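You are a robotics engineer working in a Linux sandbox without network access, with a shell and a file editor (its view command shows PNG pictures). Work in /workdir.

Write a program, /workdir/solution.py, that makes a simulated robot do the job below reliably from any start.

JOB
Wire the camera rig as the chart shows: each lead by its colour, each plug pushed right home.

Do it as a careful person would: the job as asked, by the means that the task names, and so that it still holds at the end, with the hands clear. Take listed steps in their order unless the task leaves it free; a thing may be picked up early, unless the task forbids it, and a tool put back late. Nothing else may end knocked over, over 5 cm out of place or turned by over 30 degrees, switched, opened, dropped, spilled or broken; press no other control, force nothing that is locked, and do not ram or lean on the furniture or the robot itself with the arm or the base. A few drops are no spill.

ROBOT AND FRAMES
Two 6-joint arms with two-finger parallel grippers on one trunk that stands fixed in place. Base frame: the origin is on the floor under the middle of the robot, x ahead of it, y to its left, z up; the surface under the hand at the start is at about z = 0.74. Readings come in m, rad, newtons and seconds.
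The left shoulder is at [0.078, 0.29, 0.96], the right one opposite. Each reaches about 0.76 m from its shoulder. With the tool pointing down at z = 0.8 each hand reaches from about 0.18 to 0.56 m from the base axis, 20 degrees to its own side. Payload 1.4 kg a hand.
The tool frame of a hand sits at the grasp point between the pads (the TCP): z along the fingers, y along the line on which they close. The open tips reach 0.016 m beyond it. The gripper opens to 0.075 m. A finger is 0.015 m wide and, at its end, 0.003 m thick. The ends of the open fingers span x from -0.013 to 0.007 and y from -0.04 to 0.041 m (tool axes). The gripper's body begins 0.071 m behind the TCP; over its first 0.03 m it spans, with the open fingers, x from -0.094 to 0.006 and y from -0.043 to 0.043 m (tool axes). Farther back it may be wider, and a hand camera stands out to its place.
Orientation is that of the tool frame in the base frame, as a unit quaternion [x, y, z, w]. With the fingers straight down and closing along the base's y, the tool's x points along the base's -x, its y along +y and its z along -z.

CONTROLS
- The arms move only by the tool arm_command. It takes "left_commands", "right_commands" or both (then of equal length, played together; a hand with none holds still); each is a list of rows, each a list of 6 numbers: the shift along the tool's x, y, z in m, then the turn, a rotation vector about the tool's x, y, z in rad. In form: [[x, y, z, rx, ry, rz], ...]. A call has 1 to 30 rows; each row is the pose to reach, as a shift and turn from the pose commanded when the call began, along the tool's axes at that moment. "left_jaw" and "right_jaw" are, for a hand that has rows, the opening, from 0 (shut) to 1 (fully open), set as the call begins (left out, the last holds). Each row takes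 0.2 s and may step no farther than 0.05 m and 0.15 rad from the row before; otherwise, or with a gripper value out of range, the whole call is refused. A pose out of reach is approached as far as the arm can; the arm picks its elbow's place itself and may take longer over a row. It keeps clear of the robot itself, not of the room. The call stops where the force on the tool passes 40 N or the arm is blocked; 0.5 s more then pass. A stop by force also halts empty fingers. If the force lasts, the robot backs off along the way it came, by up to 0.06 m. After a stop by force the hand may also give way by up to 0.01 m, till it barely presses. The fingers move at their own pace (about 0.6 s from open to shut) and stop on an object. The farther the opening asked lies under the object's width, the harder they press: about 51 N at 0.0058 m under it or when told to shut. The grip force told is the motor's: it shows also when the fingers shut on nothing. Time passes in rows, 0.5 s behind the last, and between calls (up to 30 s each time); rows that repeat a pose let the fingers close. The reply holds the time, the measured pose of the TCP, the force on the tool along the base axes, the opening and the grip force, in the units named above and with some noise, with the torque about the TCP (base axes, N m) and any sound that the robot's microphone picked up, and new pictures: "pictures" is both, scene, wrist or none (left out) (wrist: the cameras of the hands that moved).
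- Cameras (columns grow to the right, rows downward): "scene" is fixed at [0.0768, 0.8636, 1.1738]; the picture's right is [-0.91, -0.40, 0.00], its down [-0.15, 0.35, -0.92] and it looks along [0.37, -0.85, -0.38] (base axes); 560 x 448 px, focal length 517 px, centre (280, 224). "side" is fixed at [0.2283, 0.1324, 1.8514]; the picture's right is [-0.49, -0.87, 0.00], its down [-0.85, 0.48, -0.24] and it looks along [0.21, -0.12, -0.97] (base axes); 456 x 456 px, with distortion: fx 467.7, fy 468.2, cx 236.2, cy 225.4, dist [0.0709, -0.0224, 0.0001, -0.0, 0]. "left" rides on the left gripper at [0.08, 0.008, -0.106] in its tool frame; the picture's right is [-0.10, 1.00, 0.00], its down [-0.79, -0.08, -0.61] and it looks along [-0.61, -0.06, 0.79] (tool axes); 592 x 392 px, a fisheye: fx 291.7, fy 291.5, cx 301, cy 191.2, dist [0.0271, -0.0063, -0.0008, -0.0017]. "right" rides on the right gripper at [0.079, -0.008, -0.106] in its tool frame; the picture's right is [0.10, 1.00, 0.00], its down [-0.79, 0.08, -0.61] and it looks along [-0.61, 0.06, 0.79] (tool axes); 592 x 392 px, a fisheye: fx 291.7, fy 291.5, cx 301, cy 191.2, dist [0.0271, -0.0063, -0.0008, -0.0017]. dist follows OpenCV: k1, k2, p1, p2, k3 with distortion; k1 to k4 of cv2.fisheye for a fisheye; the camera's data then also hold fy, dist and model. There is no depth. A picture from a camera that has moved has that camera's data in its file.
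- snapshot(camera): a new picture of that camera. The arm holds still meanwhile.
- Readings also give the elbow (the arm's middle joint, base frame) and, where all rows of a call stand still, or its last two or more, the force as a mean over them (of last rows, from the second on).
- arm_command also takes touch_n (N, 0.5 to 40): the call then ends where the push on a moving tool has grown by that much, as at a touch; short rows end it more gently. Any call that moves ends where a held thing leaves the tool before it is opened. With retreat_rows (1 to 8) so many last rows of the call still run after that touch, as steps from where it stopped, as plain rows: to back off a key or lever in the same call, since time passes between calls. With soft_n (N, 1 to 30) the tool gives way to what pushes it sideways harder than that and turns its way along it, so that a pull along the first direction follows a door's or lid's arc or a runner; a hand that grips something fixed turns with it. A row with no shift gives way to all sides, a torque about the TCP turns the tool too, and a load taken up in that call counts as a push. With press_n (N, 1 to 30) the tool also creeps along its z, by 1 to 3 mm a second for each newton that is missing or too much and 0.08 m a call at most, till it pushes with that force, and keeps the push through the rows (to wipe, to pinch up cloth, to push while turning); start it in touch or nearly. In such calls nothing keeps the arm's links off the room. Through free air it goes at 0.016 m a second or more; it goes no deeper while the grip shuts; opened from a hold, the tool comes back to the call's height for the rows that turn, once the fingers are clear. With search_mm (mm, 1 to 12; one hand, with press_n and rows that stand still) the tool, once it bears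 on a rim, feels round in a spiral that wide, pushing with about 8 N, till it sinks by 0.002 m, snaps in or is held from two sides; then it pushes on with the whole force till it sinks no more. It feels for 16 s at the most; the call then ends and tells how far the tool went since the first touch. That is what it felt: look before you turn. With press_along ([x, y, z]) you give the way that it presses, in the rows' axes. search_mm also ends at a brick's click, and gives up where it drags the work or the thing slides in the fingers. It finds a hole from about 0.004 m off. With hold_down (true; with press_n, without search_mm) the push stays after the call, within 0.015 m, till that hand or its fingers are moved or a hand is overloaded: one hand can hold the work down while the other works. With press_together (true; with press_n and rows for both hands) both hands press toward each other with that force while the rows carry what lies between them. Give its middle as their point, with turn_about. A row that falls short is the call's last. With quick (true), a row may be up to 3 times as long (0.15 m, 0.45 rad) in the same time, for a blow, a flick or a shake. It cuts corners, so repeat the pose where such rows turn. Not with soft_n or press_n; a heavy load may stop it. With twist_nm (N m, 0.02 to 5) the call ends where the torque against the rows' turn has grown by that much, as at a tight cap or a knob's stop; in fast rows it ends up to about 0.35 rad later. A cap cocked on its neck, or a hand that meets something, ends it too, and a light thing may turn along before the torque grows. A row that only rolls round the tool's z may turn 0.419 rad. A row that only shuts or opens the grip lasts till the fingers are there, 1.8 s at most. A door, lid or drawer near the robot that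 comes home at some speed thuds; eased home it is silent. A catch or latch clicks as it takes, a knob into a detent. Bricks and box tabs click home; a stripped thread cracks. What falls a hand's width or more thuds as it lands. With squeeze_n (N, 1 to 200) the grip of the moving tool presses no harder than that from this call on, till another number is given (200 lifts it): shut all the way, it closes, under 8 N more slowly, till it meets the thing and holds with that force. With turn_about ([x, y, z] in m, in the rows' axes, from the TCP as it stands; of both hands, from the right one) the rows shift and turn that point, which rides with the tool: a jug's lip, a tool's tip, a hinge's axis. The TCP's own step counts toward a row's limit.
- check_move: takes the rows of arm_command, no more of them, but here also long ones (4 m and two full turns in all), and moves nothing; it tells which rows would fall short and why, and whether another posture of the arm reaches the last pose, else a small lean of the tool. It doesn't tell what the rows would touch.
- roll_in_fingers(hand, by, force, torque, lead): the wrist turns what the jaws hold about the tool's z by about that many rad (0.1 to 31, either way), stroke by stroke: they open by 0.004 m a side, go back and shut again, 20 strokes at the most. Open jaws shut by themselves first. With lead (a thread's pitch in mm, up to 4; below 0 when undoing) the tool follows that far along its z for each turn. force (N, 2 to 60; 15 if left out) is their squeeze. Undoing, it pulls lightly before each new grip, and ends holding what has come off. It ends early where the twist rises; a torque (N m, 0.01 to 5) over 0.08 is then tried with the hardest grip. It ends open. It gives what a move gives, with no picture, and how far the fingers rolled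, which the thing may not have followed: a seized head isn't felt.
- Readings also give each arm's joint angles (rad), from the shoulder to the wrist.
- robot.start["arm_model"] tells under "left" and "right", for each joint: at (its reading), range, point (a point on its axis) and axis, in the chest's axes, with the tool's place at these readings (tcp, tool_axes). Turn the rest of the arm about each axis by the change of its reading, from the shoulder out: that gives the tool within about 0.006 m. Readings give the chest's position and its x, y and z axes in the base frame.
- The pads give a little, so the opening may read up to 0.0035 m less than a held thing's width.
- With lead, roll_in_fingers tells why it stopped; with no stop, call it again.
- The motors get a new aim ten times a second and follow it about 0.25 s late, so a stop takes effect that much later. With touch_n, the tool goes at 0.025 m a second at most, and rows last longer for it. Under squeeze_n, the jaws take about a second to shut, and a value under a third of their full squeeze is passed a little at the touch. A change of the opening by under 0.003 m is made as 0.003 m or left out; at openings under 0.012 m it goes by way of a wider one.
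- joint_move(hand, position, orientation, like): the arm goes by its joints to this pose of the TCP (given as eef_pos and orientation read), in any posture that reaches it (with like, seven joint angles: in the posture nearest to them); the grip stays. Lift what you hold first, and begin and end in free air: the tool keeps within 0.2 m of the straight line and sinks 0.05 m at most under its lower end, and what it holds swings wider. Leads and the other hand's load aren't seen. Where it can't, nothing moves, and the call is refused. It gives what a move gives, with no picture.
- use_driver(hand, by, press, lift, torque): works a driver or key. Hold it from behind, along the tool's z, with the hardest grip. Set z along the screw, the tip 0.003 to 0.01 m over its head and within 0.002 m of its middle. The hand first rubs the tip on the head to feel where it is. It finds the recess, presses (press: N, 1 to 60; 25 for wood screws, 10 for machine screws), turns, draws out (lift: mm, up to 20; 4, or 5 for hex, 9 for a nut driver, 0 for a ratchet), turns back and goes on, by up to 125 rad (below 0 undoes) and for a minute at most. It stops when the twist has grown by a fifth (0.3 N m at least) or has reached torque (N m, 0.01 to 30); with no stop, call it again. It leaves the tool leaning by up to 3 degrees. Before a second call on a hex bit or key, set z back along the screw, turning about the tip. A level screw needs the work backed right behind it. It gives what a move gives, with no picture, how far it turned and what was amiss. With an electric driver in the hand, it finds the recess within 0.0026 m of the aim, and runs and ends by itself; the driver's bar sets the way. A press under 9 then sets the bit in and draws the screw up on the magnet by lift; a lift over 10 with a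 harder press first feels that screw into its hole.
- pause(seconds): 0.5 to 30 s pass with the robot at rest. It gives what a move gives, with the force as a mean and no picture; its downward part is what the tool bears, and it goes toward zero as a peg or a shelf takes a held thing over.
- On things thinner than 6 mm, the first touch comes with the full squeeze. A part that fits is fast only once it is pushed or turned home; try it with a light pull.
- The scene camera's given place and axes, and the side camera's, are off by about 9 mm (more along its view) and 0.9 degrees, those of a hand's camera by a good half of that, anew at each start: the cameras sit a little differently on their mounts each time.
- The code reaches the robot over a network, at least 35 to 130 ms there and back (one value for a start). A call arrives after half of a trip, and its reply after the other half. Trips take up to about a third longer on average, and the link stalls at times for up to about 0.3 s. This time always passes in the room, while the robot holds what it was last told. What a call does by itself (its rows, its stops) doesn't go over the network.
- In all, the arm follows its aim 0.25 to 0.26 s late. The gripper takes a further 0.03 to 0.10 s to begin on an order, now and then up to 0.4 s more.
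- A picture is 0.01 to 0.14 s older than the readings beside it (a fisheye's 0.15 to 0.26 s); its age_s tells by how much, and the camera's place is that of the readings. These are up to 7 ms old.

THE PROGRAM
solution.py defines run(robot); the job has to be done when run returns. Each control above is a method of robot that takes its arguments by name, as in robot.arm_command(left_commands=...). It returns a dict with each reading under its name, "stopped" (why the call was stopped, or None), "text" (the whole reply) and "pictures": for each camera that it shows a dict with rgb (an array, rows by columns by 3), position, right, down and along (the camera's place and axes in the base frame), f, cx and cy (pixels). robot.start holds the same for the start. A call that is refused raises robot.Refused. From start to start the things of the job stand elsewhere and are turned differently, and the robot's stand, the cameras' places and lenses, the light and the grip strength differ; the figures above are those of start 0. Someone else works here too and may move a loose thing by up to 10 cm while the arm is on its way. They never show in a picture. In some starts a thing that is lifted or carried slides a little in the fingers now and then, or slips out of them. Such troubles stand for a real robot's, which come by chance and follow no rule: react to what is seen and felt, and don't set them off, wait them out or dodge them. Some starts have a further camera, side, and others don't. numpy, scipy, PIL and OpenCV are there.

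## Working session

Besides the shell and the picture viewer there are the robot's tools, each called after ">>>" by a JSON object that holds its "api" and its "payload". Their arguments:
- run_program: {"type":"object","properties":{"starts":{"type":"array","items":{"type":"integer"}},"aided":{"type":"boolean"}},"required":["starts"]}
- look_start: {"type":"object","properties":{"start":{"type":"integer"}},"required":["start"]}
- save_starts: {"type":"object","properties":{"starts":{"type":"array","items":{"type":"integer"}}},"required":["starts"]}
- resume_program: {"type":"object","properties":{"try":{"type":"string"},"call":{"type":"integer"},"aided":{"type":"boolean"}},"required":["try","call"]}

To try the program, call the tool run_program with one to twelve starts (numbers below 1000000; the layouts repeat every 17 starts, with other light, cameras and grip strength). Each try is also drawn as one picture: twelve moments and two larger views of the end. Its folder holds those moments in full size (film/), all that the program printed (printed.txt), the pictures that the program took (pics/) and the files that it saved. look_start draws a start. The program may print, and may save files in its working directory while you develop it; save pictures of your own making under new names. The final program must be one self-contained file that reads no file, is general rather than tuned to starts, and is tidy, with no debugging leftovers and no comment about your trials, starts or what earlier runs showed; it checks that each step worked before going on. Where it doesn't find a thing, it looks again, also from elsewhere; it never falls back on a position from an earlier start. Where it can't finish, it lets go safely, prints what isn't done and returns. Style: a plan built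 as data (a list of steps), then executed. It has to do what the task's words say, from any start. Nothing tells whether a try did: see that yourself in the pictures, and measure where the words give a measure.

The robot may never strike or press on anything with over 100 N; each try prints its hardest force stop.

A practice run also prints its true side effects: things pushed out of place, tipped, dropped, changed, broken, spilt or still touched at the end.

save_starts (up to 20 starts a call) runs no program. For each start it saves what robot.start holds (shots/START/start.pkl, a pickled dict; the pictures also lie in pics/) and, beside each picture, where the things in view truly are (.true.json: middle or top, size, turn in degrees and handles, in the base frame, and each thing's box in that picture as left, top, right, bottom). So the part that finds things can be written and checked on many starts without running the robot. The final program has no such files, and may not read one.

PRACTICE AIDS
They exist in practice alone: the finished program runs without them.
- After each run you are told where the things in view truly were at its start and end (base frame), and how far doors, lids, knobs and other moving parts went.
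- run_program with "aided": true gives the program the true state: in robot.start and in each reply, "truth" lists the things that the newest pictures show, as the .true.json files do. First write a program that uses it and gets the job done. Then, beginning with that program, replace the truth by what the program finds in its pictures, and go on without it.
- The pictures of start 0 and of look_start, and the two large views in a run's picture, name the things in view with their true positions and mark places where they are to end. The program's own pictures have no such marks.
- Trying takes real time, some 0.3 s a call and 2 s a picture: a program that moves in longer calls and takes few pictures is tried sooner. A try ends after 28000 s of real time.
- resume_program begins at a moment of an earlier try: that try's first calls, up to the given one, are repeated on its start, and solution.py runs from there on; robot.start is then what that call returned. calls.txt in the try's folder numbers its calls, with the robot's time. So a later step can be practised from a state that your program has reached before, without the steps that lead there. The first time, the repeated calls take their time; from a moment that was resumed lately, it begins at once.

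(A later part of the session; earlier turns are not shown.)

```bash
cd /workdir && cat lib.py
```

```text
"""Wires the camera rig: seven leads, fourteen plugs.

Everything is worked out in the rig's frame: the origin lies in the middle of the
devices' fronts at socket height, x points into the fronts, y to the left, z up.
"""
import contextlib
import copy
import itertools
import re
from collections import Counter

import cv2
import numpy as np
from scipy.ndimage import gaussian_filter1d
from scipy.spatial.transform import Rotation

MM = 0.001
DEG = np.pi / 180

# ------------------------------------------------------------------ geometry


def rotation(vector):
    return cv2.Rodrigues(np.asarray(vector, float))[0]


def skew(v):
    return np.array([[0, -v[2], v[1]], [v[2], 0, -v[0]], [-v[1], v[0], 0]])


class Pose:
    """A rigid frame: origin p and axes R (as columns)."""

    def __init__(self, p=(0, 0, 0), R=np.eye(3)):
        self.p, self.R = np.array(p, float), R

    def __matmul__(self, other):
        if isinstance(other, Pose):
            return Pose(self.p + self.R @ other.p, self.R @ other.R)
        return np.asarray(other) @ self.R.T + self.p

    def inv(self):
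        return Pose(-self.R.T @ self.p, self.R.T)

    def nudged(self, step):
        """Shifted by step[:3] and turned about its own origin by step[3:]."""
        return Pose(self.p + step[:3], rotation(step[3:]) @ self.R)

    def shifted(self, x=0.0, y=0.0, z=0.0):
        return Pose(self.p + (x, y, z), self.R)

    def minus(self, other):
        return np.r_[self.p - other.p, Rotation.from_matrix(self.R @ other.R.T).as_rotvec()]

    @property
    def yaw(self):
        return np.arctan2(-self.R[0, 1], self.R[1, 1])


def flat_pose(p, yaw=0.0):
    return Pose(p, rotation((0, 0, yaw)))


def tool_pose(p, yaw=0.0, tilt=0.0):
    """Fingers down and leaning forward by tilt, closing across the heading yaw."""
    return Pose(p, rotation((0, 0, yaw)) @ rotation((0, -tilt, 0)) @ np.diag([-1.0, 1.0, -1.0]))


class Lens:
    """The fisheye of a hand camera; points are in the camera's own axes."""

    def __init__(self, picture):
        self.f = np.array([picture["f"], picture.get("fy", picture["f"])])
        self.centre = np.array([picture["cx"], picture["cy"]])
        self.k = np.asarray(picture["dist"], float)

    def pixels(self, q):
        r = np.hypot(q[..., 0], q[..., 1]) + 1e-12
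        t = np.arctan2(r, q[..., 2])
        s, k = t * t, self.k
        bent = t * (1 + s * (k[0] + s * (k[1] + s * (k[2] + s * k[3]))))
        return q[..., :2] * (bent / r)[..., None] * self.f + self.centre

    def slopes(self, q):
        """How the pixels change with the points: n x 2 x 3."""
        here = self.pixels(q)
        return np.stack([(self.pixels(q + d) - here) / 1e-6 for d in np.eye(3) * 1e-6], -1)

    def motion_slopes(self, camera, points, pivot):
        """How the pixels of points change as they shift and turn about pivot: n x 2 x 6."""
        shift = self.slopes(camera.inv() @ points) @ camera.R.T
        return np.concatenate([shift, np.cross((points - pivot)[:, None], shift)], -1)


def sample(image, uv, mode=cv2.INTER_CUBIC):
    uv = np.asarray(uv, np.float32)
    if uv.ndim == 2:
        return cv2.remap(image, uv[:, None], None, mode)[:, 0]
    return cv2.remap(image, uv, None, mode)


def find_edges(image, uv, normals, reach):
    """Offset along each normal of the steepest fall of the image, and its strength.

    In an image of several channels any change counts as a fall.
    """
    t = np.arange(-reach - 2, reach + 2.01, 0.25)
    line = uv[:, None] + t[None, :, None] * normals[:, None]
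    side = 0.7 * normals[:, None, ::-1] * [1, -1]
    profile = sum(sample(image, line + k * side) for k in (-1, 0, 1)) / 3
    fall = -4 * gaussian_filter1d(profile, 2.0, axis=1, order=1)
    if fall.ndim == 3:
        fall = np.linalg.norm(fall, axis=2)
    i, rows = fall[:, 8:-8].argmax(1) + 8, np.arange(len(uv))
    a, b, c = fall[rows, i - 1], fall[rows, i], fall[rows, i + 1]
    offset = t[i] + 0.25 * np.clip(0.5 * (a - c) / np.minimum(a + c - 2 * b, -1e-6), -1, 1)
    return offset, np.where((i > 8) & (i < len(t) - 9), b, 0)


# ------------------------------------------------------------------- the rig

TABLE_Z = -41.8 * MM

# name: kind, y in mm, width of its lettering in mm
SOCKETS = {
    "NETWORK/LAN": ("lan", 386.5, 18.0),
    "RECORDER/LAN": ("lan", 296.5, 18.0),
    "RECORDER/CAM A": ("usb", 246.5, 28.45),
    "RECORDER/CAM B": ("usb", 196.5, 28.45),
    "CAMERA A/DATA": ("usb", 122.5, 23.5),
    "CAMERA A/SYNC": ("jack", 80.5, 24.2),
    "CAMERA B/DATA": ("usb", 17.5, 23.5),
    "CAMERA B/SYNC": ("jack", -24.5, 24.2),
    "TRIGGER/SYNC A": ("jack", -96.5, 32.8),
    "TRIGGER/SYNC B": ("jack", -141.5, 32.8),
    "TRIGGER/POWER": ("dc", -186.5, 32.7),
    "SUPPLY/TRIGGER": ("dc", -262.5, 34.7),
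    "SUPPLY/LAMP": ("dc", -310.5, 25.4),
    "LAMP/POWER": ("dc", -386.5, 32.7),
}
# name: y, z, width and height of its title in mm, light (1) or dark (-1) lettering
DEVICES = {
    "NETWORK": (386.5, 23.7, 53.2, 7.8, -1),
    "RECORDER": (246.5, 27.8, 81.5, 10.5, -1),
    "CAMERA A": (101.5, 27.9, 69.2, 9.7, 1),
    "CAMERA B": (-3.5, 27.9, 68.6, 9.7, 1),
    "TRIGGER": (-141.2, 27.8, 65.2, 10.5, -1),
    "SUPPLY": (-286.5, 27.8, 55.5, 10.5, -1),
    "LAMP": (-386.5, 27.9, 40.8, 10.7, -1),
}
HOLES = {"lan": (13.3, 9.5), "usb": (13.5, 6.0), "jack": (4.8,), "dc": (6.8,)}

# letter: advance, left and right bearing, in thousandths of the type size
GLYPHS = {
    "A": (722, 25, 25), "B": (722, 67, 44), "C": (722, 41, 24), "D": (722, 67, 42),
    "E": (667, 67, 38), "G": (778, 41, 57), "I": (278, 67, 67), "K": (722, 67, 10),
    "L": (611, 67, 30), "M": (833, 67, 67), "N": (722, 67, 67), "O": (778, 41, 41),
    "P": (667, 67, 33), "R": (722, 67, 20), "S": (667, 29, 36), "T": (611, 11, 11),
    "U": (722, 60, 62), "W": (944, 0, 0), "Y": (667, 17, 17), " ": (278, 0, 0),
}
KERNING = {" A": -37, "AT": -74, "TA": -74, "LY": -92}


def lettering(text):
    """The text in bold sans capitals, cropped to its ink."""
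    strip, x = np.zeros((69, 100 * len(text)), np.float32), 0
    for i, letter in enumerate(text):
        advance, left, right = GLYPHS[letter]
        if letter != " ":
            ink = np.zeros((160, 200), np.uint8)
            cv2.putText(ink, letter, (30, 120), cv2.FONT_HERSHEY_SIMPLEX, 3.0, 255, 14, cv2.LINE_AA)
            u, v, w, h = cv2.boundingRect(ink)
            a, b = round((x + left) / 10), round((x + advance - right) / 10)
            glyph = cv2.resize(ink[v:v + h, u:u + w], (b - a, 69), interpolation=cv2.INTER_AREA)
            strip[:, a:b] = np.maximum(strip[:, a:b], glyph / 255)
        x += advance + KERNING.get(text[i:i + 2], 0)
    inked = np.flatnonzero(strip.any(0))
    return strip[:, inked[0]:inked[-1] + 1]


def summit(scores):
    """Column, row and height of the best score, or None if it lies on the border."""
    _, top, _, (x, y) = cv2.minMaxLoc(scores)
    if not (0 < x < scores.shape[1] - 1 and 0 < y < scores.shape[0] - 1):
        return None
    n = scores[y - 1:y + 2, x - 1:x + 2].astype(float)
    mixed = (n[2, 2] + n[0, 0] - n[0, 2] - n[2, 0]) / 4
    curve = np.array([[n[1, 2] + n[1, 0] - 2 * top, mixed], [mixed, n[2, 1] + n[0, 1] - 2 * top]])
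    if np.linalg.det(curve) <= 0:
        return None
    slope = np.array([n[1, 2] - n[1, 0], n[2, 1] - n[0, 1]]) / 2
    dx, dy = np.clip(-np.linalg.solve(curve, slope), -1, 1)
    return x + dx, y + dy, top


class Front:
    """A drawing of the rig's front, cut into patches that can be found in pictures."""

    CELL, LEFT, TOP = 0.5, 450.0, 54.0
    SHAPE = (200, 1800)

    def __init__(self):
        self.patches = []
        fine = np.zeros((4 * self.SHAPE[0], 4 * self.SHAPE[1]), np.float32)
        for name, (y, z, width, height, shade) in DEVICES.items():
            self._write(fine, name, y, z, width, height, shade, -0.5)
        for name, (kind, y, width) in SOCKETS.items():
            device, label = name.split("/")
            height = 5.5 if label == "TRIGGER" else 6.7
            self._write(fine, label, y + 0.1, 13.0, width, height, DEVICES[device][4], 0.0)
            self._punch(fine, y, HOLES[kind])
        self.drawing = cv2.resize(fine, self.SHAPE[::-1], interpolation=cv2.INTER_AREA)
        self.points = np.array([patch[:3] for patch in self.patches]) * MM

    def _fine_place(self, y, z):
        return (self.LEFT - y) * 4 / self.CELL + 1.5, (self.TOP - z) * 4 / self.CELL + 1.5

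    def _write(self, fine, text, y, z, width, height, shade, x):
        ink = lettering(text)
        (u, v), (rows, columns) = self._fine_place(y, z), ink.shape
        su, sv = width * 4 / self.CELL / columns, height * 4 / self.CELL / rows
        warp = np.array([[su, 0, u - su * (columns - 1) / 2], [0, sv, v - sv * (rows - 1) / 2]])
        fine += shade * cv2.warpAffine(ink, warp, fine.shape[::-1])
        n = max(1, round(width / 13))
        for j in range(n):
            self.patches.append((x, y + width * (0.5 - (j + 0.5) / n), z, width / n / 2 + 1.5, height / 2 + 2))

    def _punch(self, fine, y, size):
        u, v = self._fine_place(y, 0.0)
        u0, v0 = int(u) - 80, int(v) - 60
        du, dv = np.meshgrid(np.arange(160) + u0 - u, np.arange(120) + v0 - v)
        half = np.array(size) * 2 / self.CELL + 0.5
        if len(size) == 1:
            hole = np.clip(half[0] - np.hypot(du, dv), 0, 1)
        else:
            hole = np.clip(half[0] - abs(du), 0, 1) * np.clip(half[1] - abs(dv), 0, 1)
        fine[v0:v0 + 120, u0:u0 + 160] -= hole
        self.patches.append((0.0, y, 0.0, size[0] / 2 + 3.5, size[-1] / 2 + 3.5))

    def match(self, view, camera, reach):
        """Rig points, the pixels where they are seen and weights, searched within reach mm."""
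        rows, columns = self.SHAPE
        y, z = np.meshgrid(self.LEFT - (4 * np.arange(columns // 4) + 1.5) * self.CELL,
                           self.TOP - (4 * np.arange(rows // 4) + 1.5) * self.CELL)
        uv = view.project(np.stack([0 * y, y, z], -1) * MM, camera).astype(np.float32)
        uv = cv2.resize(uv, (columns, rows))
        flat, free = sample(view.gray, uv), sample(view.open, uv, cv2.INTER_NEAREST)
        found, r = [], int(reach / self.CELL)
        for i, (_, y, z, half_w, half_h) in enumerate(self.patches):
            u, v = round((self.LEFT - y) / self.CELL), round((self.TOP - z) / self.CELL)
            a, b = int(half_w / self.CELL), int(half_h / self.CELL)
            su, sv = np.linalg.norm(uv[v, u + 1] - uv[v, u]), np.linalg.norm(uv[v + 1, u] - uv[v, u])
            if min(su, sv) < 0.55 * self.CELL or free[v - b:v + b + 1, u - a:u + a + 1].mean() < 0.97:
                continue
            pattern = self.drawing[v - b - 8:v + b + 9, u - a - 8:u + a + 9]
            pattern = cv2.GaussianBlur(pattern, (0, 0), 0.8 / su, sigmaY=0.8 / sv)[8:-8, 8:-8]
            window = flat[v - b - r:v + b + r + 1, u - a - r:u + a + r + 1]
            peak = summit(cv2.matchTemplate(window, pattern, cv2.TM_CCOEFF_NORMED))
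            if peak and peak[2] > 0.6:
                found.append((i, y - (peak[0] - r) * self.CELL, z - (peak[1] - r) * self.CELL, peak[2]))
        found = np.array(found).reshape(-1, 4)
        seen = view.project(np.c_[0 * found[:, 0], found[:, 1:3]] * MM, camera)
        return self.points[found[:, 0].astype(int)], seen, ((found[:, 3] - 0.5) / 0.4) ** 2

    def track(self, view, expected, spread, reaches=(8, 3, 2), start=None):
        """The camera's pose, its covariance and the number of patches that agree."""
        camera, prior, noise = start or expected, np.linalg.inv(spread), 0.3
        covariance, agreeing = spread, 0
        for reach in reaches:
            points, seen, weights = self.match(view, camera, reach)
            if len(points) < 4:
                return expected, spread, 0
            for turn in range(12):
                miss = view.project(points, camera) - seen
                slopes = -view.lens.motion_slopes(camera, points, camera.p)
                tolerance = 2 * max(noise, reach * 0.6 ** turn)
                w = weights / (1 + (miss ** 2).sum(1) / tolerance ** 2) ** 2 / noise ** 2
                covariance = np.linalg.inv(np.einsum("n,nik,nil->kl", w, slopes, slopes) + prior)
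                pull = np.einsum("n,nik,ni->k", w, slopes, miss) + prior @ camera.minus(expected)
                camera = camera.nudged(-covariance @ pull)
            agreeing = int((np.linalg.norm(view.project(points, camera) - seen, axis=1) < 0.6).sum())
        return camera, covariance, agreeing

    def guesses(self, view, camera):
        """Likely poses of the rig in the frame of camera, found by the devices' titles."""
        step, found = 3 * self.CELL, []
        drawing = cv2.GaussianBlur(self.drawing, (0, 0), 2.4)[::3, ::3]
        ys, zs = np.arange(0.7, -0.7, -step * MM), np.arange(0.88, 0.69, -step * MM)
        for x, yaw in itertools.product(np.arange(0.44, 0.70, 0.015), (0.0, -0.15, 0.15)):
            wall = flat_pose((x, camera.p[1], 0), yaw)
            grid = np.stack(np.broadcast_arrays(0.0, ys[None], zs[:, None]), -1)
            flat = sample(view.gray, view.project(wall @ grid, camera))
            for y, _, width, _, _ in DEVICES.values():
                u, a = round((self.LEFT - y) / step), int((width / 2 + 5) / step)
                scores = cv2.matchTemplate(flat, drawing[12:42, u - a:u + a + 1], cv2.TM_CCOEFF_NORMED)
                _, score, _, (column, row) = cv2.minMaxLoc(scores)
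                origin = (0, ys[column + a] - y * MM, zs[row] - (self.TOP - 12 * step) * MM)
                found.append((score, wall @ Pose(origin)))
        return [pose for _, pose in sorted(found, key=lambda item: -item[0])[:8]]


# --------------------------------------------------------------- the fingers

# Outline of a finger as the hand camera sees it: x, distance from the pad, z (tool axes).
FINGER = MM * np.array([[6.5, 21.5, -46.3], [6.3, 7.5, -12.3], [6.2, 2.6, 15.7], [5.5, 0.1, 15.0],
                        [-4.4, 0.0, 14.5], [-17.6, 0.1, 0.7], [-40.3, 1.6, -24.8]])
FINGER_ROOT = MM * np.array([[-90, 0, -70], [6, 10, -68]])
PALM = MM * np.array(list(itertools.product((-94, -45, 6), (-46, 0, 46), (-69, -110))), float)


def finger_points(points, width, side):
    return (points + [0, width / 2, 0]) * [1, side, 1]


def gripper_points(width):
    """A cloud of points that fills the fingers and the gripper's body."""
    finger = np.vstack([FINGER, FINGER_ROOT, FINGER[-3:] + [0, 0.003, 0]])
    return np.array([a + (b - a) * share
                     for corners in (finger_points(finger, width, 1), finger_points(finger, width, -1), PALM)
                     for a, b in itertools.combinations(corners, 2) for share in np.linspace(0, 1, 7)])


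def finger_outline(width):
    """Points on both fingers' outlines and the outlines' directions there."""
    points, directions = [], []
    for side in (1, -1):
        corners = finger_points(FINGER, width, side)
        for a, b, n in zip(corners[:-1], corners[1:], (8, 8, 1, 3, 4, 8)):
< truncated lines 329-663 >
... masks[0]))
        scores = cv2.matchTemplate(windows[0], core, cv2.TM_CCORR) - cv2.matchTemplate(windows[1], rim, cv2.TM_CCORR)
        _, score, _, (u, v) = cv2.minMaxLoc(scores / core.sum())
        return score, middle.shifted(spot[0] + (u - 10) * MM, spot[1] + (v - 10) * MM)


# ------------------------------------------------------------------ the arms

JOINTS = [0, 1, 3, 4, 5, 6]
ELBOW = 2


class Chain:
    """An arm's kinematics in the base frame."""

    def __init__(self, start, side):
        model = start["arm_model"][side]
        chest = Pose(start["chest position"], np.array(start["chest axes"], float).T)
        self.rest = np.array(model["at"])[JOINTS]
        self.limits = np.array(model["range"])[JOINTS]
        self.points = chest @ np.array(model["point"])[JOINTS]
        axes = np.array(model["axis"])[JOINTS] @ chest.R.T
        self.axes = axes / np.linalg.norm(axes, axis=1)[:, None]
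        tool = chest @ Pose(model["tcp"], np.array(model["tool_axes"]).T)
        self.tool = Pose(tool.p, Rotation.from_matrix(tool.R).as_matrix())

    def forward(self, q):
        """The tool's pose and its Jacobian."""
        link, points, axes = Pose(), [], []
        for axis, point, angle in zip(self.axes, self.points, q - self.rest):
            points.append(link @ point)
            axes.append(link.R @ axis)
            turn = rotation(axis * angle)
            link = link @ Pose(point - turn @ point, turn)
        tool = link @ self.tool
        return tool, np.vstack([np.cross(axes, tool.p - np.array(points)).T, np.transpose(axes)])

    def inverse(self, pose, q):
        """Joint angles near q that come as close to pose as the arm can."""
        for _ in range(30):
            tool, slopes = self.forward(q)
            miss = pose.minus(tool)
            if abs(miss).max() < 1e-6:
                break
            step = np.linalg.solve(slopes.T @ slopes + 1e-5 * np.eye(6), slopes.T @ miss)
            q = np.clip(q + step * min(1, 0.3 / abs(step).max()), *self.limits.T)
        return q


class Hand:
    """One arm with its camera.

    The joints' readings are off by a steady bias and by play that changes as they move;
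    a Kalman filter estimates both, and the base's pose in the rig's frame, from pictures.
    """

    PLAY = np.array([2.0, 2.0, 2.0, 3.0, 2.5, 2.5]) * 1e-3
    BACKLASH = np.array([2.8, 1.1, 0.5, 0.5, 0.5, 0.5]) * 1e-3
    FRICTION = np.array([2.8, 13.0, 4.8, 5.0, 5.6, 3.5]) * 1e-3
    STIFFNESS = np.array([80.0, 80.0, 80.0, 10.0, 10.0, 10.0])

    def __init__(self, robot, side, front):
        self.robot, self.side, self.front = robot, side, front
        self.sign = 1 if side == "left" else -1
        self.chain = Chain(robot.start, side)
        self.q = self.motors = self.chain.rest
        self.state = np.zeros(12)
        self.spread = np.diag(np.r_[np.full(6, 0.035), self.PLAY, 0.03, 0.03, 0.02, 0.003, 0.003, 0.06] ** 2)
        self.base = Pose()
        self.sag, self.drag = np.zeros(6), self.FRICTION + self.BACKLASH
        self.lag_spread = np.array([np.diag([0.25 * drag, 0.3 * drag]) ** 2 for drag in self.drag])
        self.load, self.sounds, self.stopped, self.adrift = None, [], None, False
        self.read(robot.start)
        self.aim, self.commanded = self.q, self.chain.forward(self.q)[0]
        picture = robot.start["pictures"][side]
        axes = Rotation.from_matrix(np.array([picture[k] for k in ("right", "down", "along")]).T)
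        self.mount = self.commanded.inv() @ Pose(picture["position"], axes.as_matrix())
        self.table = TABLE_RGB

    def read(self, reply, aims=()):
        """Takes in the readings of a reply; aims tell the way that the motors went to get there."""
        self.reply = reply
        reading = Pose(reply[self.side + "_eef_pos"], Rotation.from_quat(reply[self.side + "_orientation"]).as_matrix())
        counts = np.array(reply[self.side + "_joint angles"])[JOINTS]
        tool, slopes = self.chain.forward(counts)
        weights = np.repeat([0.12 * MM, 0.0008], 3) ** -2
        normal = slopes.T @ (weights[:, None] * slopes) + np.eye(6) / 0.0006 ** 2
        motors = counts + np.linalg.solve(normal, slopes.T @ (weights * reading.minus(tool)))
        q, self.motors = self._follow(aims, motors), motors
        kept = np.r_[np.ones(6), np.exp(-abs(q - self.q) / 0.02 - 0.05), np.ones(6)]
        self.state = self.state * kept[:12]
        self.spread = self.spread * np.outer(kept, kept)
        self.spread[6:12, 6:12] += np.diag(self.PLAY ** 2 * (1 - kept[6:12] ** 2))
        self.spread[:6, :6] += np.eye(6) * 1e-5 * np.linalg.norm(q - self.q)
        self.q = q
        self.width = reply[self.side + "_gripper_width"]
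        self.force = self.base.R @ reply.get(self.side + "_mean force", reply[self.side + "_contact_force"])

    def _follow(self, aims, motors):
        """Where the links have come to, as they trail the motors by the gears' backlash."""
        path, friction, q = [self.motors], self.drag - self.BACKLASH, self.q
        for aim in aims:
            path.append(np.clip(path[-1], aim + self.sag - friction, aim + self.sag + friction))
        travel = np.cumsum(abs(np.diff(path, axis=0, prepend=path[:1])), 0)
        for place in (*(path + (motors - path[-1]) * travel / (travel[-1] + 1e-9)), motors):
            q = np.clip(q, place - self.BACKLASH, place + self.BACKLASH)
        return q

    @property
    def bias(self):
        return self.state[:6] + self.state[6:]

    @property
    def tool(self):
        """Where the fingers truly are, in the rig's frame."""
        return self.base @ self.chain.forward(self.q + self.bias)[0]

    def joints_for(self, pose, near=None):
        """Joint readings at which the fingers are at pose."""
        return self.chain.inverse(self.base.inv() @ pose, (self.q if near is None else near) + self.bias) - self.bias

    def _camera_model(self):
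        """The camera's expected pose, and how it changes with the filter's state."""
        tool, slopes = self.chain.forward(self.q + self.bias)
        camera = tool @ self.mount
        slopes[:3] -= skew(camera.p - tool.p) @ slopes[3:]
        slopes = np.vstack([self.base.R @ slopes[:3], self.base.R @ slopes[3:]])
        camera = self.base @ camera
        by_base = np.eye(6)
        by_base[:3, 3:] = -skew(camera.p - self.base.p)
        return camera, np.hstack([slopes, slopes, by_base])

    def view(self, picture):
        table = table_colour(picture["rgb"])
        self.table = self.table if table is None else table
        view = View(picture, self.mount, self.width, self.table)
        view.camera = self.tool @ self.mount
        return view

    def sight(self, view, least=6):
        """Corrects the filter by the rig's lettering in view; tells whether enough of it was found."""
        expected, slopes = self._camera_model()
        spread = slopes @ self.spread @ slopes.T
        camera, covariance, view.patches = self.front.track(view, expected, spread)
        view.sighted = view.patches >= least
        if view.sighted:
            gain = self.spread @ slopes.T @ np.linalg.inv(spread)
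            for _ in range(3):
                step = gain @ camera.minus(self._camera_model()[0])
                self.state, self.base = self.state + step[:12], self.base.nudged(step[12:])
            self.spread = self.spread - gain @ (spread - covariance) @ gain.T
        view.camera = self.tool @ self.mount
        return view.sighted

    def find_rig(self, view):
        """Looks for the rig anywhere in view; tells whether it was found."""
        loose, best = np.diag(np.repeat([0.03, 0.05], 3) ** 2), (0, None)
        for rig in self.front.guesses(view, view.camera):
            camera, _, patches = self.front.track(view, rig.inv() @ view.camera, loose, (8, 8, 4, 2))
            best = max(best, (patches, camera), key=lambda item: item[0])
        if best[0] < 16:
            return False
        self.base = Pose(best[1].p - view.camera.p)
        _, slopes = self._camera_model()
        gain = self.spread @ slopes.T @ np.linalg.inv(slopes @ self.spread @ slopes.T)
        for _ in range(5):
            step = gain @ best[1].minus(self._camera_model()[0])
            self.state, self.base = self.state + step[:12], self.base.nudged(step[12:])
        if not self.sight(view):
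            self.state, self.base = np.zeros(12), Pose()
        return view.sighted

    def reaches(self, pose, margin=0.01):
        """Whether the arm reaches pose with some room to spare, clear of the trunk and the other arm."""
        wrist = self.base.inv() @ pose @ np.array([0.05, 0, -0.16])
        if wrist[0] < 0.215 or self.sign * wrist[1] < -0.13:
            return False
        outward = pose.p - self.base @ self.chain.points[1]
        far = pose.shifted(*(margin * outward / np.linalg.norm(outward)))
        q = self.joints_for(far, self.chain.rest)
        miss = far.minus(self.base @ self.chain.forward(q + self.bias)[0])
        return abs(miss).max() < 1e-4 and abs(q[:, None] - self.chain.limits).min() > 0.06 and q[ELBOW] > 0.5

    def send(self, aims, jaw=None, look=False, free=0, **options):
        """Plays joint aims as rows, the first free of them in free air; gives the view at their end if look is set."""
        rows, last = [], self.commanded
        longest = np.array([0.048, 0.145]) * (3 if options.get("quick") else 1)
        for k, aim in enumerate(aims):
            span = self.chain.forward(aim)[0].minus(last)
            n = max(1, int(np.ceil((np.linalg.norm(span.reshape(2, 3), axis=1) / longest).max())))
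            rows += [(last.nudged(span * (i + 1) / n), k) for i in range(n)]
            last = rows[-1][0]
        if jaw is not None:
            options[self.side + "_jaw"] = float(np.clip(jaw / 0.075, 0, 1))
        self.stopped = None
        while rows and not self.stopped:
            part, rows = rows[:30], rows[30:]
            options[self.side + "_commands"] = [(self.commanded.inv() @ pose).minus(Pose()).tolist() for pose, _ in part]
            reply = self.robot.arm_command(pictures="wrist" if look and not rows else "none", **options)
            self.aim, self.commanded, short = aims[part[-1][1]], part[-1][0], "out of reach" in reply["text"]
            self.stopped = reply["stopped"] or short
            self.read(reply, [aims[k] for _, k in part if k < free and not self.stopped])
            self.sounds += re.findall(r"[a-z]+", str(reply.get("heard", "")))
        if self.stopped:
            self.aim, self.commanded, self.adrift = self.motors, self.chain.forward(self.motors)[0], True
            if short:
                self.resync()
        if look:
            pictures = (self.robot.snapshot(camera=self.side) if rows else reply)["pictures"]
            return self.view(pictures[self.side])

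    def resync(self):
        """A stop leaves the commanded pose known only roughly; this sets it anew. The hand must be in free air."""
        if self.adrift:
            with contextlib.suppress(self.robot.Refused):
                self.read(self.robot.joint_move(
                    hand=self.side, position=self.commanded.p.tolist(), like=list(self.reply[self.side + "_joint angles"]),
                    orientation=Rotation.from_matrix(self.commanded.R).as_quat().tolist()))
                self.adrift = False

    def heard(self, *sounds):
        """Whether one of these sounds came since they were last asked for."""
        before, self.sounds = self.sounds, [sound for sound in self.sounds if sound not in sounds]
        return before != self.sounds

    def lead_for(self, force, point):
        """How far the joints' aims must lead for the tool to press with force at point."""
        tool, slopes = self.chain.forward(self.q + self.bias)
        force, arm = self.base.R.T @ force, self.base.inv() @ point - tool.p
        return slopes.T @ np.r_[force, np.cross(arm, force)] / self.STIFFNESS

    def _lines(self, waypoints, slow=0):
        """Joint readings along straight lines through poses, leg by leg; the last legs, slow of them, go gently."""
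        legs, last = [[self.q]], self.tool
        for i, pose in enumerate(waypoints):
            span, leg = pose.minus(last), legs[-1][-1:]
            stride = 0.005 if i >= len(waypoints) - slow else 0.035
            n = int(np.ceil(max(np.linalg.norm(span[:3]) / stride, np.linalg.norm(span[3:]) / 0.1, 1)))
            for k in range(1, n + 1):
                leg.append(self.joints_for(last.nudged(span * k / n), leg[-1]))
            legs.append(leg[1:])
            last = pose
        return legs

    def _led(self, path):
        """Aims that lead each joint by its friction along a path of readings."""
        return [q - self.sag + np.clip((q - before) / 5e-4, -1, 1) * self.drag for before, q in zip(path, path[1:])]

    def _play(self, aims, press=None, hold=2, **options):
        """Plays aims in free air and stays at the last; press is a further lead on the joints there."""
        rows = aims + ([] if press is None else [aims[-1] + press / 2, aims[-1] + press])
        return self.send(rows + rows[-1:] * hold, free=len(aims), **options)

    def move(self, *waypoints, slow=0, press=None, **options):
        """Goes in straight lines through poses."""
        legs = self._lines(waypoints, slow)
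        path = sum(legs, [])
        view = self._play(self._led(path), press, **options)
        if press is None and not self.adrift:
            moved = (abs(path[-1] - legs[-2][-1]) > 0.008) & (abs(path[-1] - path[-2]) > 5e-4)
            self._learn(self.aim - self.q, np.sign(path[-1] - path[-2]), moved)
        return view

    def land(self, *waypoints, press=None):
        """Takes a run at the last, short leg, so that the play of every joint is taken up the same way each time."""
        path = sum(self._lines(waypoints[:-2]), [])
        start, goal = (self.joints_for(pose, path[-1]) for pose in waypoints[-2:])
        way = np.where(goal > start, 1, -1)
        swing = start - way * np.maximum(abs(goal - start), 0.007)
        aims = self._led(path) + [swing - self.sag - way * self.drag] * 2
        aims += [start + (goal - start) * share - self.sag + way * self.drag for share in (0, 0, 1 / 3, 2 / 3, 1)]
        return self._play(aims, press, look=True)

    def _learn(self, lag, way, moved):
        """Adapts the sag and friction of the joints that moved to how far they lag."""
        for j in np.flatnonzero(moved):
            slope, spread = np.array([-1.0, way[j]]), self.lag_spread[j] + np.diag([3e-4, 2e-4]) ** 2
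            doubt = np.sqrt(slope @ spread @ slope + 0.003 ** 2)
            gain = spread @ slope / doubt ** 2
            step = gain * np.clip(lag[j] - slope @ (self.sag[j], self.drag[j]), -2 * doubt, 2 * doubt)
            self.sag[j], self.drag[j] = self.sag[j] + step[0], max(self.drag[j] + step[1], self.BACKLASH[j] + 0.001)
            self.lag_spread[j] = spread - np.outer(gain, slope @ spread)
```

```bash
cd /workdir && sed -n 325,668p lib.py
```

```text
    points, directions = [], []
    for side in (1, -1):
        corners = finger_points(FINGER, width, side)
        for a, b, n in zip(corners[:-1], corners[1:], (8, 8, 1, 3, 4, 8)):
            points += [a + (b - a) * (i + 1) / (n + 1) for i in range(n)]
            directions += [side * (b - a) / np.linalg.norm(b - a)] * n
    return np.array(points), np.array(directions)


def outline_pixels(lens, mount, width):
    """Points on the fingers' outlines, their pixels and the pixels' inward normals."""
    points, directions = finger_outline(width)
    uv = lens.pixels(mount.inv() @ points)
    along = lens.pixels(mount.inv() @ (points + 1e-4 * directions)) - uv
    return points, uv, along[:, ::-1] * [1, -1] / np.linalg.norm(along, axis=1)[:, None]


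def guess_mounts(shots, nominal):
    """The shifts of the camera that best put the dark fingers inside their outlines."""
    across, along = np.arange(-16, 16.1, 1.6) * MM, np.arange(-36, 36.1, 3) * MM
    shifts = np.array(list(itertools.product(across, across, along))) @ nominal.R.T
    scores = np.zeros(len(shifts))
    for picture, width in shots:
        lens, shade = Lens(picture), np.log(cv2.GaussianBlur(picture["rgb"][..., 2] + np.float32(5), (0, 0), 1.2))
        points, _, inward = outline_pixels(lens, nominal, width)
        uv = lens.pixels(nominal.inv() @ (points - shifts[:, None]))
        outside, inside = (sample(shade, uv + k * inward, cv2.INTER_LINEAR) for k in (-3.5, 3.5))
        scores += np.clip(outside - inside, -0.4, 0.4).sum(1)
    return [nominal.shifted(*shift) for shift in shifts[np.argsort(-scores)[:5]]]


def refine_mount(shots, mount, nominal):
    prior = np.diag(1 / np.repeat([8 * MM, 0.008], 3) ** 2)
    for reach in (6, 4, 3, 2, 2):
        normal, pull, agreeing = prior.copy(), prior @ mount.minus(nominal), []
        for picture, width in shots:
            lens = Lens(picture)
            points, uv, inward = outline_pixels(lens, mount, width)
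            offset, strength = find_edges(picture["rgb"][..., 2].astype(np.float32), uv, inward, reach)
            slopes = -np.einsum("ni,nik->nk", inward, lens.motion_slopes(mount, points, mount.p))
            w = (strength > 3) / (1 + (offset / (0.02 * reach ** 2 + 0.1 * reach)) ** 2) / 0.2 ** 2
            normal += slopes.T @ (w[:, None] * slopes)
            pull -= slopes.T @ (w * offset)
            agreeing.append((strength > 3) & (abs(offset) < 0.6))
        mount = mount.nudged(-np.linalg.solve(normal, pull))
    return mount, float(np.mean(agreeing))


def fit_mount(shots, nominal):
    """The camera's true pose in the tool frame and how well it fits the fingers in (picture, opening) pairs."""
    return max((refine_mount(shots, guess, nominal) for guess in guess_mounts(shots, nominal)), key=lambda fit: fit[1])


# ------------------------------------------------------------------ pictures

TABLE_RGB = np.array([63.0, 90.0, 110.0])
# colour of a lead: its RGB where the table reads TABLE_RGB, and a mix of RGB that brings it out
PAINTS = {
    "white": ((164, 162, 147), (1.0, 0.0, -0.57)),
    "red": ((138, 46, 37), (1.0, -1.0, 0.0)),
    "green": ((48, 102, 57), (-0.5, 1.0, -0.6)),
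    "yellow": ((148, 122, 29), (0.5, 0.5, -0.8)),
    "purple": ((70, 47, 88), (0.6, -1.0, 0.45)),
    "black": ((40, 42, 41), (0.0, -0.3, -0.5)),
    "orange": ((170, 93, 38), (0.9, 0.0, -0.6)),
}
COLOURS = list(PAINTS)
BARE = len(COLOURS)


def table_colour(rgb):
    """The median colour of the bluish table top in a picture, or None."""
    soft = cv2.GaussianBlur(rgb.astype(np.float32) + 1, (0, 0), 1.5)[::3, ::3]
    red, blue = np.log(soft[..., 0] / soft[..., 1]), np.log(soft[..., 2] / soft[..., 1])
    table = (abs(red + 0.36) < 0.17) & (abs(blue - 0.21) < 0.14) & (soft[..., 1] > 35)
    return np.median(soft[table], 0) if table.sum() > 1500 else None


class View:
    """A hand camera's picture, balanced on the table's colour, with the gripper masked out."""

    def __init__(self, picture, mount, width, table):
        self.lens, self.camera, self.sighted = Lens(picture), None, False
        self.rgb = picture["rgb"].astype(np.float32) * np.float32(TABLE_RGB / table)
        self.glaring = (picture["rgb"][..., 0] > 248) & (picture["rgb"][..., 1] < 215)
        self.gray = cv2.cvtColor(self.rgb, cv2.COLOR_RGB2GRAY)
        rows, columns = self.gray.shape
        self.free = np.zeros((rows, columns), np.uint8)
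        cv2.circle(self.free, tuple(int(c) for c in self.lens.centre), 320, 1, -1)
        self.free[[0, -1]] = self.free[:, [0, -1]] = 0
        palm = cv2.convexHull(self.project(PALM, mount).astype(np.float32))[:, 0]
        finger = np.vstack([FINGER, FINGER_ROOT])
        for corners in [palm] + [self.project(finger_points(finger, width, side), mount) for side in (1, -1)]:
            cv2.fillPoly(self.free, [corners.round().astype(np.int32)], 0)
        self.free = cv2.erode(self.free, np.ones((5, 5), np.uint8))
        self.open, self._paint = self.free.copy(), None

    def cover(self, shape, pose):
        """Marks what a plug at pose hides."""
        for part in shape.parts:
            seen = self.camera.inv() @ (pose @ part)
            if seen[:, 2].min() > 0.02:
                hull = cv2.convexHull(self.lens.pixels(seen).round().astype(np.int32))
                cv2.fillConvexPoly(self.open, hull, 0)
                cv2.polylines(self.open, [hull], True, 0, 7)

    def project(self, points, camera=None):
        return self.lens.pixels((camera or self.camera).inv() @ points)

    def paints_at(self, points):
        """The index of the colour seen at each point, or -1 where the gripper hides it."""
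        uv = self.project(points)
        return np.where(sample(self.free, uv, cv2.INTER_NEAREST), sample(self.paint, uv, cv2.INTER_NEAREST), np.int8(-1))

    @property
    def paint(self):
        """For each pixel the index of the lead colour that it shows; BARE for the table."""
        if self._paint is None:
            soft = cv2.GaussianBlur(self.rgb, (0, 0), 0.7) + 1
            red, green, blue = soft.transpose(2, 0, 1)
            clipped_orange = self.glaring & (abs(blue / green - 0.49) < 0.16)
            soft[clipped_orange, 0] = np.maximum(red, 1.7 * green)[clipped_orange]
            samples = np.array([PAINTS[c][0] for c in COLOURS] + [TABLE_RGB], np.float32)
            samples /= np.linalg.norm(samples, axis=1)[:, None]
            paint = (soft @ samples.T).argmax(2).astype(np.uint8)
            white, black = COLOURS.index("white"), COLOURS.index("black")
            neutral = (paint == white) | (paint == black)
            paint[neutral] = np.where(green[neutral] > 75, white, black)
            block = np.ones((3, 3), np.uint8)
            core = cv2.morphologyEx(np.uint8(paint == black), cv2.MORPH_OPEN, block[:2, :2])
            paint[(cv2.dilate(core, block) > 0) & (paint == BARE) & (green < 75)] = black
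            self._paint = paint
        return self._paint


# ----------------------------------------------------------------- the plugs

# body length, width, height, rounding; boot length and end diameters; nose length, width, height (mm)
SHAPES = {
    "lan": (32, 17, 14, 2, 13, 8.5, 4.8, 11, 11.8, 8),
    "usb": (32, 17, 12, 2, 12, 8.3, 4.9, 8, 12, 4.5),
    "jack": (32, 13, 13, 0.8, 13, 8.6, 4.8, 12.5, 3.5, 3.5),
    "dc": (32, 13, 13, 0.8, 13, 8.6, 4.8, 8.5, 5.5, 5.5),
}


def ring(x, diameter, n=28):
    a = np.arange(n) * 2 * np.pi / n
    return np.c_[np.full(n, x), diameter / 2 * np.cos(a), diameter / 2 * np.sin(a)]


class Shape:
    """A kind of plug as three convex parts; its origin is the shoulder, x runs along the nose."""

    def __init__(self, kind, on_edge=False):
        length, width, height, r, boot, d0, d1, nose, nose_w, nose_h = np.array(SHAPES[kind]) * MM
        if on_edge:
            width, height, nose_w, nose_h = height, width, nose_h, nose_w
        self.kind, self.round, self.on_edge = kind, kind in ("jack", "dc"), on_edge
        self.length, self.width, self.height, self.nose, self.boot = length, width, height, nose, boot
        signs = np.array(list(itertools.product((-1, 1), repeat=3)))
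        if self.round:
            profile = ((0, 2), (0.3, 0.6), (1, 0))
            body = np.vstack([ring(x, width - cut * r) for inset, cut in profile
                              for x in (-inset * r, inset * r - length)])
            tip = np.vstack([ring(0, nose_w, 16), ring(nose, nose_w, 16)])
        else:
            bulges = np.array(list(itertools.product((0.0, 1.0), repeat=3))[1:])
            corner = np.array([length, width, height]) / 2 - r + r * bulges / np.linalg.norm(bulges, axis=1)[:, None]
            body = (signs[:, None] * corner).reshape(-1, 3) - [length / 2, 0, 0]
            tip = signs * np.array([nose, nose_w, nose_h]) / 2 + [nose / 2, 0, 0]
        self.parts = [body, np.vstack([ring(-length, d0), ring(-length - boot, d1)]), tip]
        # Only a LAN plug's nose has the colour of its body.
        self.painted = self.parts if kind == "lan" else self.parts[:2]

    def behind(self, x):
        """The same plug, cut down to its boot and the part of its body that lies behind x."""
        cut = copy.copy(self)
        cut.painted = [self.parts[0][self.parts[0][:, 0] < x + 1.5 * MM], self.parts[1]]
        return cut

    def lying(self, x, y, yaw):
        return flat_pose((x, y, TABLE_Z + self.height / 2), yaw)

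    def outline(self, view, pose, step=1.5):
        """Points and outward normals along the silhouette of the painted parts."""
        hulls = []
        for part in self.painted:
            uv = view.project(pose @ part)
            order = cv2.convexHull(uv.astype(np.float32), returnPoints=False)[:, 0]
            corners = uv[order]
            sides = np.roll(corners, -1, 0) - corners
            lengths = np.linalg.norm(sides, axis=1) + 1e-9
            normals = sides[:, ::-1] * [1, -1] / lengths[:, None]
            normals *= np.sign(((corners - corners.mean(0)) * normals).sum())
            hulls.append((part[order], corners, sides, lengths, normals))
        found = []
        for k, (points, corners, sides, lengths, normals) in enumerate(hulls):
            run = np.r_[0, np.cumsum(lengths)]
            at = np.arange(step / 2, run[-1], step)
            i = np.searchsorted(run, at) - 1
            share = ((at - run[i]) / lengths[i])[:, None]
            uv, ahead = corners[i] + share * sides[i], np.roll(points, -1, 0)
            keep = np.ones(len(at), bool) if k != 1 else points[i, 0] != ahead[i, 0]
            for m, other in enumerate(hulls):
                if m != k:
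                    keep &= ((uv[:, None] - other[1]) * other[4]).sum(2).max(1) > 1.0
            local = points[i] + share * (ahead[i] - points[i])
            found.append(np.c_[local, normals[i]][keep])
        found = np.vstack(found)
        return pose @ found[:, :3], found[:, 3:]

    def fit(self, view, mix, expected, spread, reaches=(6, 4, 3, 2, 1.5, 1.5), start=None):
        """The plug's pose and the share of its outline that agrees; mix is the mix of RGB that brings it out."""
        pose, prior, agreeing = start or expected, np.linalg.inv(spread), 0.0
        contrast = view.rgb @ np.float32(mix)
        for reach in reaches:
            points, normals = self.outline(view, pose)
            uv = view.project(points)
            use = (sample(view.free, uv, cv2.INTER_NEAREST) > 0) if len(uv) else np.zeros(0, bool)
            if use.sum() < 15:
                return expected, 0.0
            points, normals, uv = points[use], normals[use], uv[use]
            offset, strength = find_edges(contrast, uv, normals, reach)
            slopes = np.einsum("ni,nik->nk", normals, view.lens.motion_slopes(view.camera, points, pose.p))
            step, trust = np.zeros(6), np.clip((strength - 2) / 6, 0, 1)
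            for tolerance in (reach, reach / 2, max(0.4, reach / 4)):
                w = trust / (1 + ((offset - slopes @ step) / tolerance) ** 2) ** 2 / 0.6 ** 2
                step = np.linalg.solve(slopes.T @ (w[:, None] * slopes) + prior,
                                       slopes.T @ (w * offset) - prior @ pose.minus(expected))
            pose = pose.nudged(step)
            agreeing = float(((abs(offset - slopes @ step) < 0.8) & (strength > 2.5)).mean())
        return pose, agreeing

    def seek(self, view, mix, expected, spread):
        """Like fit; where the outline agrees poorly, it also begins from before and behind the expected place."""
        best = self.fit(view, mix, expected, spread)
        for shift in (-0.005, 0.005) if best[1] < 0.7 else ():
            pose, agreeing = self.fit(view, mix, expected, spread, start=expected @ Pose((shift, 0, 0)))
            best = (pose, agreeing) if agreeing > best[1] + 0.1 else best
        return best


def cord_courses():
    """The courses that a seated plug and its cord can take from the socket down to the table, the straightest first."""
    run = np.arange(-42, 150, 4) * MM
    bends = sorted(itertools.product(np.arange(-15, 16, 3) * DEG, range(-12, 13)), key=lambda bend: np.hypot(30 * bend[0], bend[1]))
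    headings = np.array([(run > 0) * (turn + curve * run) for turn, curve in bends])
    fall = run.clip(0) / 0.18
    z = -0.039 * (6 * fall ** 2 - 8 * fall ** 3 + 3 * fall ** 4)
    x, y = (3.9 * MM * np.cumsum(part, 1) for part in (-np.cos(headings), np.sin(headings)))
    return np.stack(np.broadcast_arrays(x, y, z), -1)


COURSES = cord_courses()
STEP = 6 * MM


def course_scores(span):
    """Small scores for the courses, the best for that of a cord whose other end is plugged in so far to the left."""
    return -abs(COURSES[..., 1] - 0.38 * span * np.linspace(-0.3, 1, COURSES.shape[1]).clip(0) ** 2).mean(1)


class Ground:
    """A view laid flat, a millimetre to the cell, at the height of the lying plugs' axes."""

    LEVEL = TABLE_Z + 6.5 * MM

    def __init__(self, view):
        self.view, eye = view, view.camera.p
        self.xs, self.ys = np.arange(-450, 39) * MM, eye[1] + np.arange(-339, 339) * MM
        grid = np.stack(np.broadcast_arrays(self.xs[None], self.ys[:, None], self.LEVEL), -1)
        uv = cv2.resize(view.project(grid[1::3, 1::3]).astype(np.float32), None, fx=3, fy=3)
        self.paint = sample(view.paint, uv, cv2.INTER_NEAREST)
        self.seen = sample(view.open, uv, cv2.INTER_NEAREST) > 0
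        self.seen &= np.linalg.norm(grid - eye, axis=2) < 2.1 * (eye[2] - self.LEVEL)
        self.before_rig = grid[..., 0] < -0.011

    def cells(self, points):
        return (np.asarray(points)[..., :2] - (self.xs[0], self.ys[0])) / MM

    def shows(self, shape, pose):
        """Whether the whole of a plug that lies at pose is in view."""
        xs = np.linspace(-shape.length - shape.boot - 0.004, 0.002, 8)
        points = pose @ np.array([(x, y, 0) for x in xs for y in (-0.009, 0.009)])
        return sample(self.seen.view(np.uint8), self.cells(points), cv2.INTER_NEAREST).mean() > 0.9

    def plugs(self, colour, shape):
        """Where plugs of a colour seem to lie: (score, pose) pairs."""
        free = self.seen & self.before_rig
        own, table = free & (self.paint == COLOURS.index(colour)), free & (self.paint == BARE)
        inside = (own - 1.0 * table - 0.15 * (free & ~own & ~table)).astype(np.float32)
        outside = own.astype(np.float32)
        mass = cv2.GaussianBlur(outside, (0, 0), 5.0) - cv2.blur(outside, (45, 45))
        found = []
        for _ in range(6):
            _, peak, _, (i, j) = cv2.minMaxLoc(mass)
            if peak < 0.3:
                break
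            windows = [cv2.getRectSubPix(layer, (121, 121), (i, j)) for layer in (inside, outside)]
            spot = np.array([self.xs[i], self.ys[j], self.LEVEL])
            matches = sorted((self._match(shape, spot, yaw, windows) for yaw in np.arange(-180, 180, 10) * DEG),
                             key=lambda item: -item[0])
            opposite = next(item for item in matches if item[1].R[:, 0] @ matches[0][1].R[:, 0] < -0.5)
            score, pose = max(matches[0], opposite,
                              key=lambda item: item[0] + 0.07 * len(self.trail(colour, shape, item[1], 4)))
            cv2.circle(mass, (i, j), 12, 0, -1)
            if score > 0.45:
                found.append((score, pose))
                ends = self.cells(pose @ np.array([[0, 0, 0], [-shape.length, 0, 0]])).round().astype(int)
                cv2.line(mass, tuple(ends[0]), tuple(ends[1]), 0, 24)
        return found

    def trail(self, colour, shape, pose, most=22):
        """Poses along a plug's cord, from its boot on, each heading toward the plug."""
        point, heading, found = pose @ np.array([-shape.length - shape.boot, 0, 0]), pose.yaw, []
        point[2], turns = TABLE_Z + 3 * MM, np.arange(-30, 31, 3) * DEG
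        for _ in range(most):
            ways = np.c_[np.cos(heading + turns), np.sin(heading + turns), 0 * turns]
            paints = self.view.paints_at(point - ways[:, None] * np.arange(3, 25, 1.0)[:, None] * MM)
            shares = np.where(paints == COLOURS.index(colour), 1, 0.35 * (paints != BARE)).mean(1)
            best = (gaussian_filter1d(shares, 2.0, mode="constant") - 0.1 * turns ** 2).argmax()
            if shares[best] < 0.5 or point[0] > -0.012:
                break
            point, heading = point - STEP * ways[best], heading + turns[best]
            found.append(flat_pose(point, heading))
        return found

    def _match(self, shape, spot, yaw, windows):
        """The best place near spot for a plug that points along yaw, and its score."""
        middle, eye = shape.lying(0, 0, yaw) @ Pose((shape.length / 2, 0, 0)), self.view.camera.p
        masks = np.zeros((3, 101, 101), np.uint8)
        for mask, part in zip(masks, shape.painted):
            rays = middle.shifted(*spot[:2]) @ part - eye
            corners = ((eye + rays * ((self.LEVEL - eye[2]) / rays[:, 2:]) - spot)[:, :2] / MM + 50) * 16
            cv2.fillConvexPoly(mask, cv2.convexHull(corners.astype(np.int32)), 1, shift=4)
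        plug = masks.max(0)
        rim = np.float32(cv2.dilate(plug, np.ones((9, 9), np.uint8)) - plug)
        core = np.float32(cv2.erode(masks[0], np.ones((2, 2), np.uint8)) + 2 * (masks[1] > masks[0]))
        scores = cv2.matchTemplate(windows[0], core, cv2.TM_CCORR) - cv2.matchTemplate(windows[1], rim, cv2.TM_CCORR)
        _, score, _, (u, v) = cv2.minMaxLoc(scores / core.sum())
        return score, middle.shifted(spot[0] + (u - 10) * MM, spot[1] + (v - 10) * MM)
```

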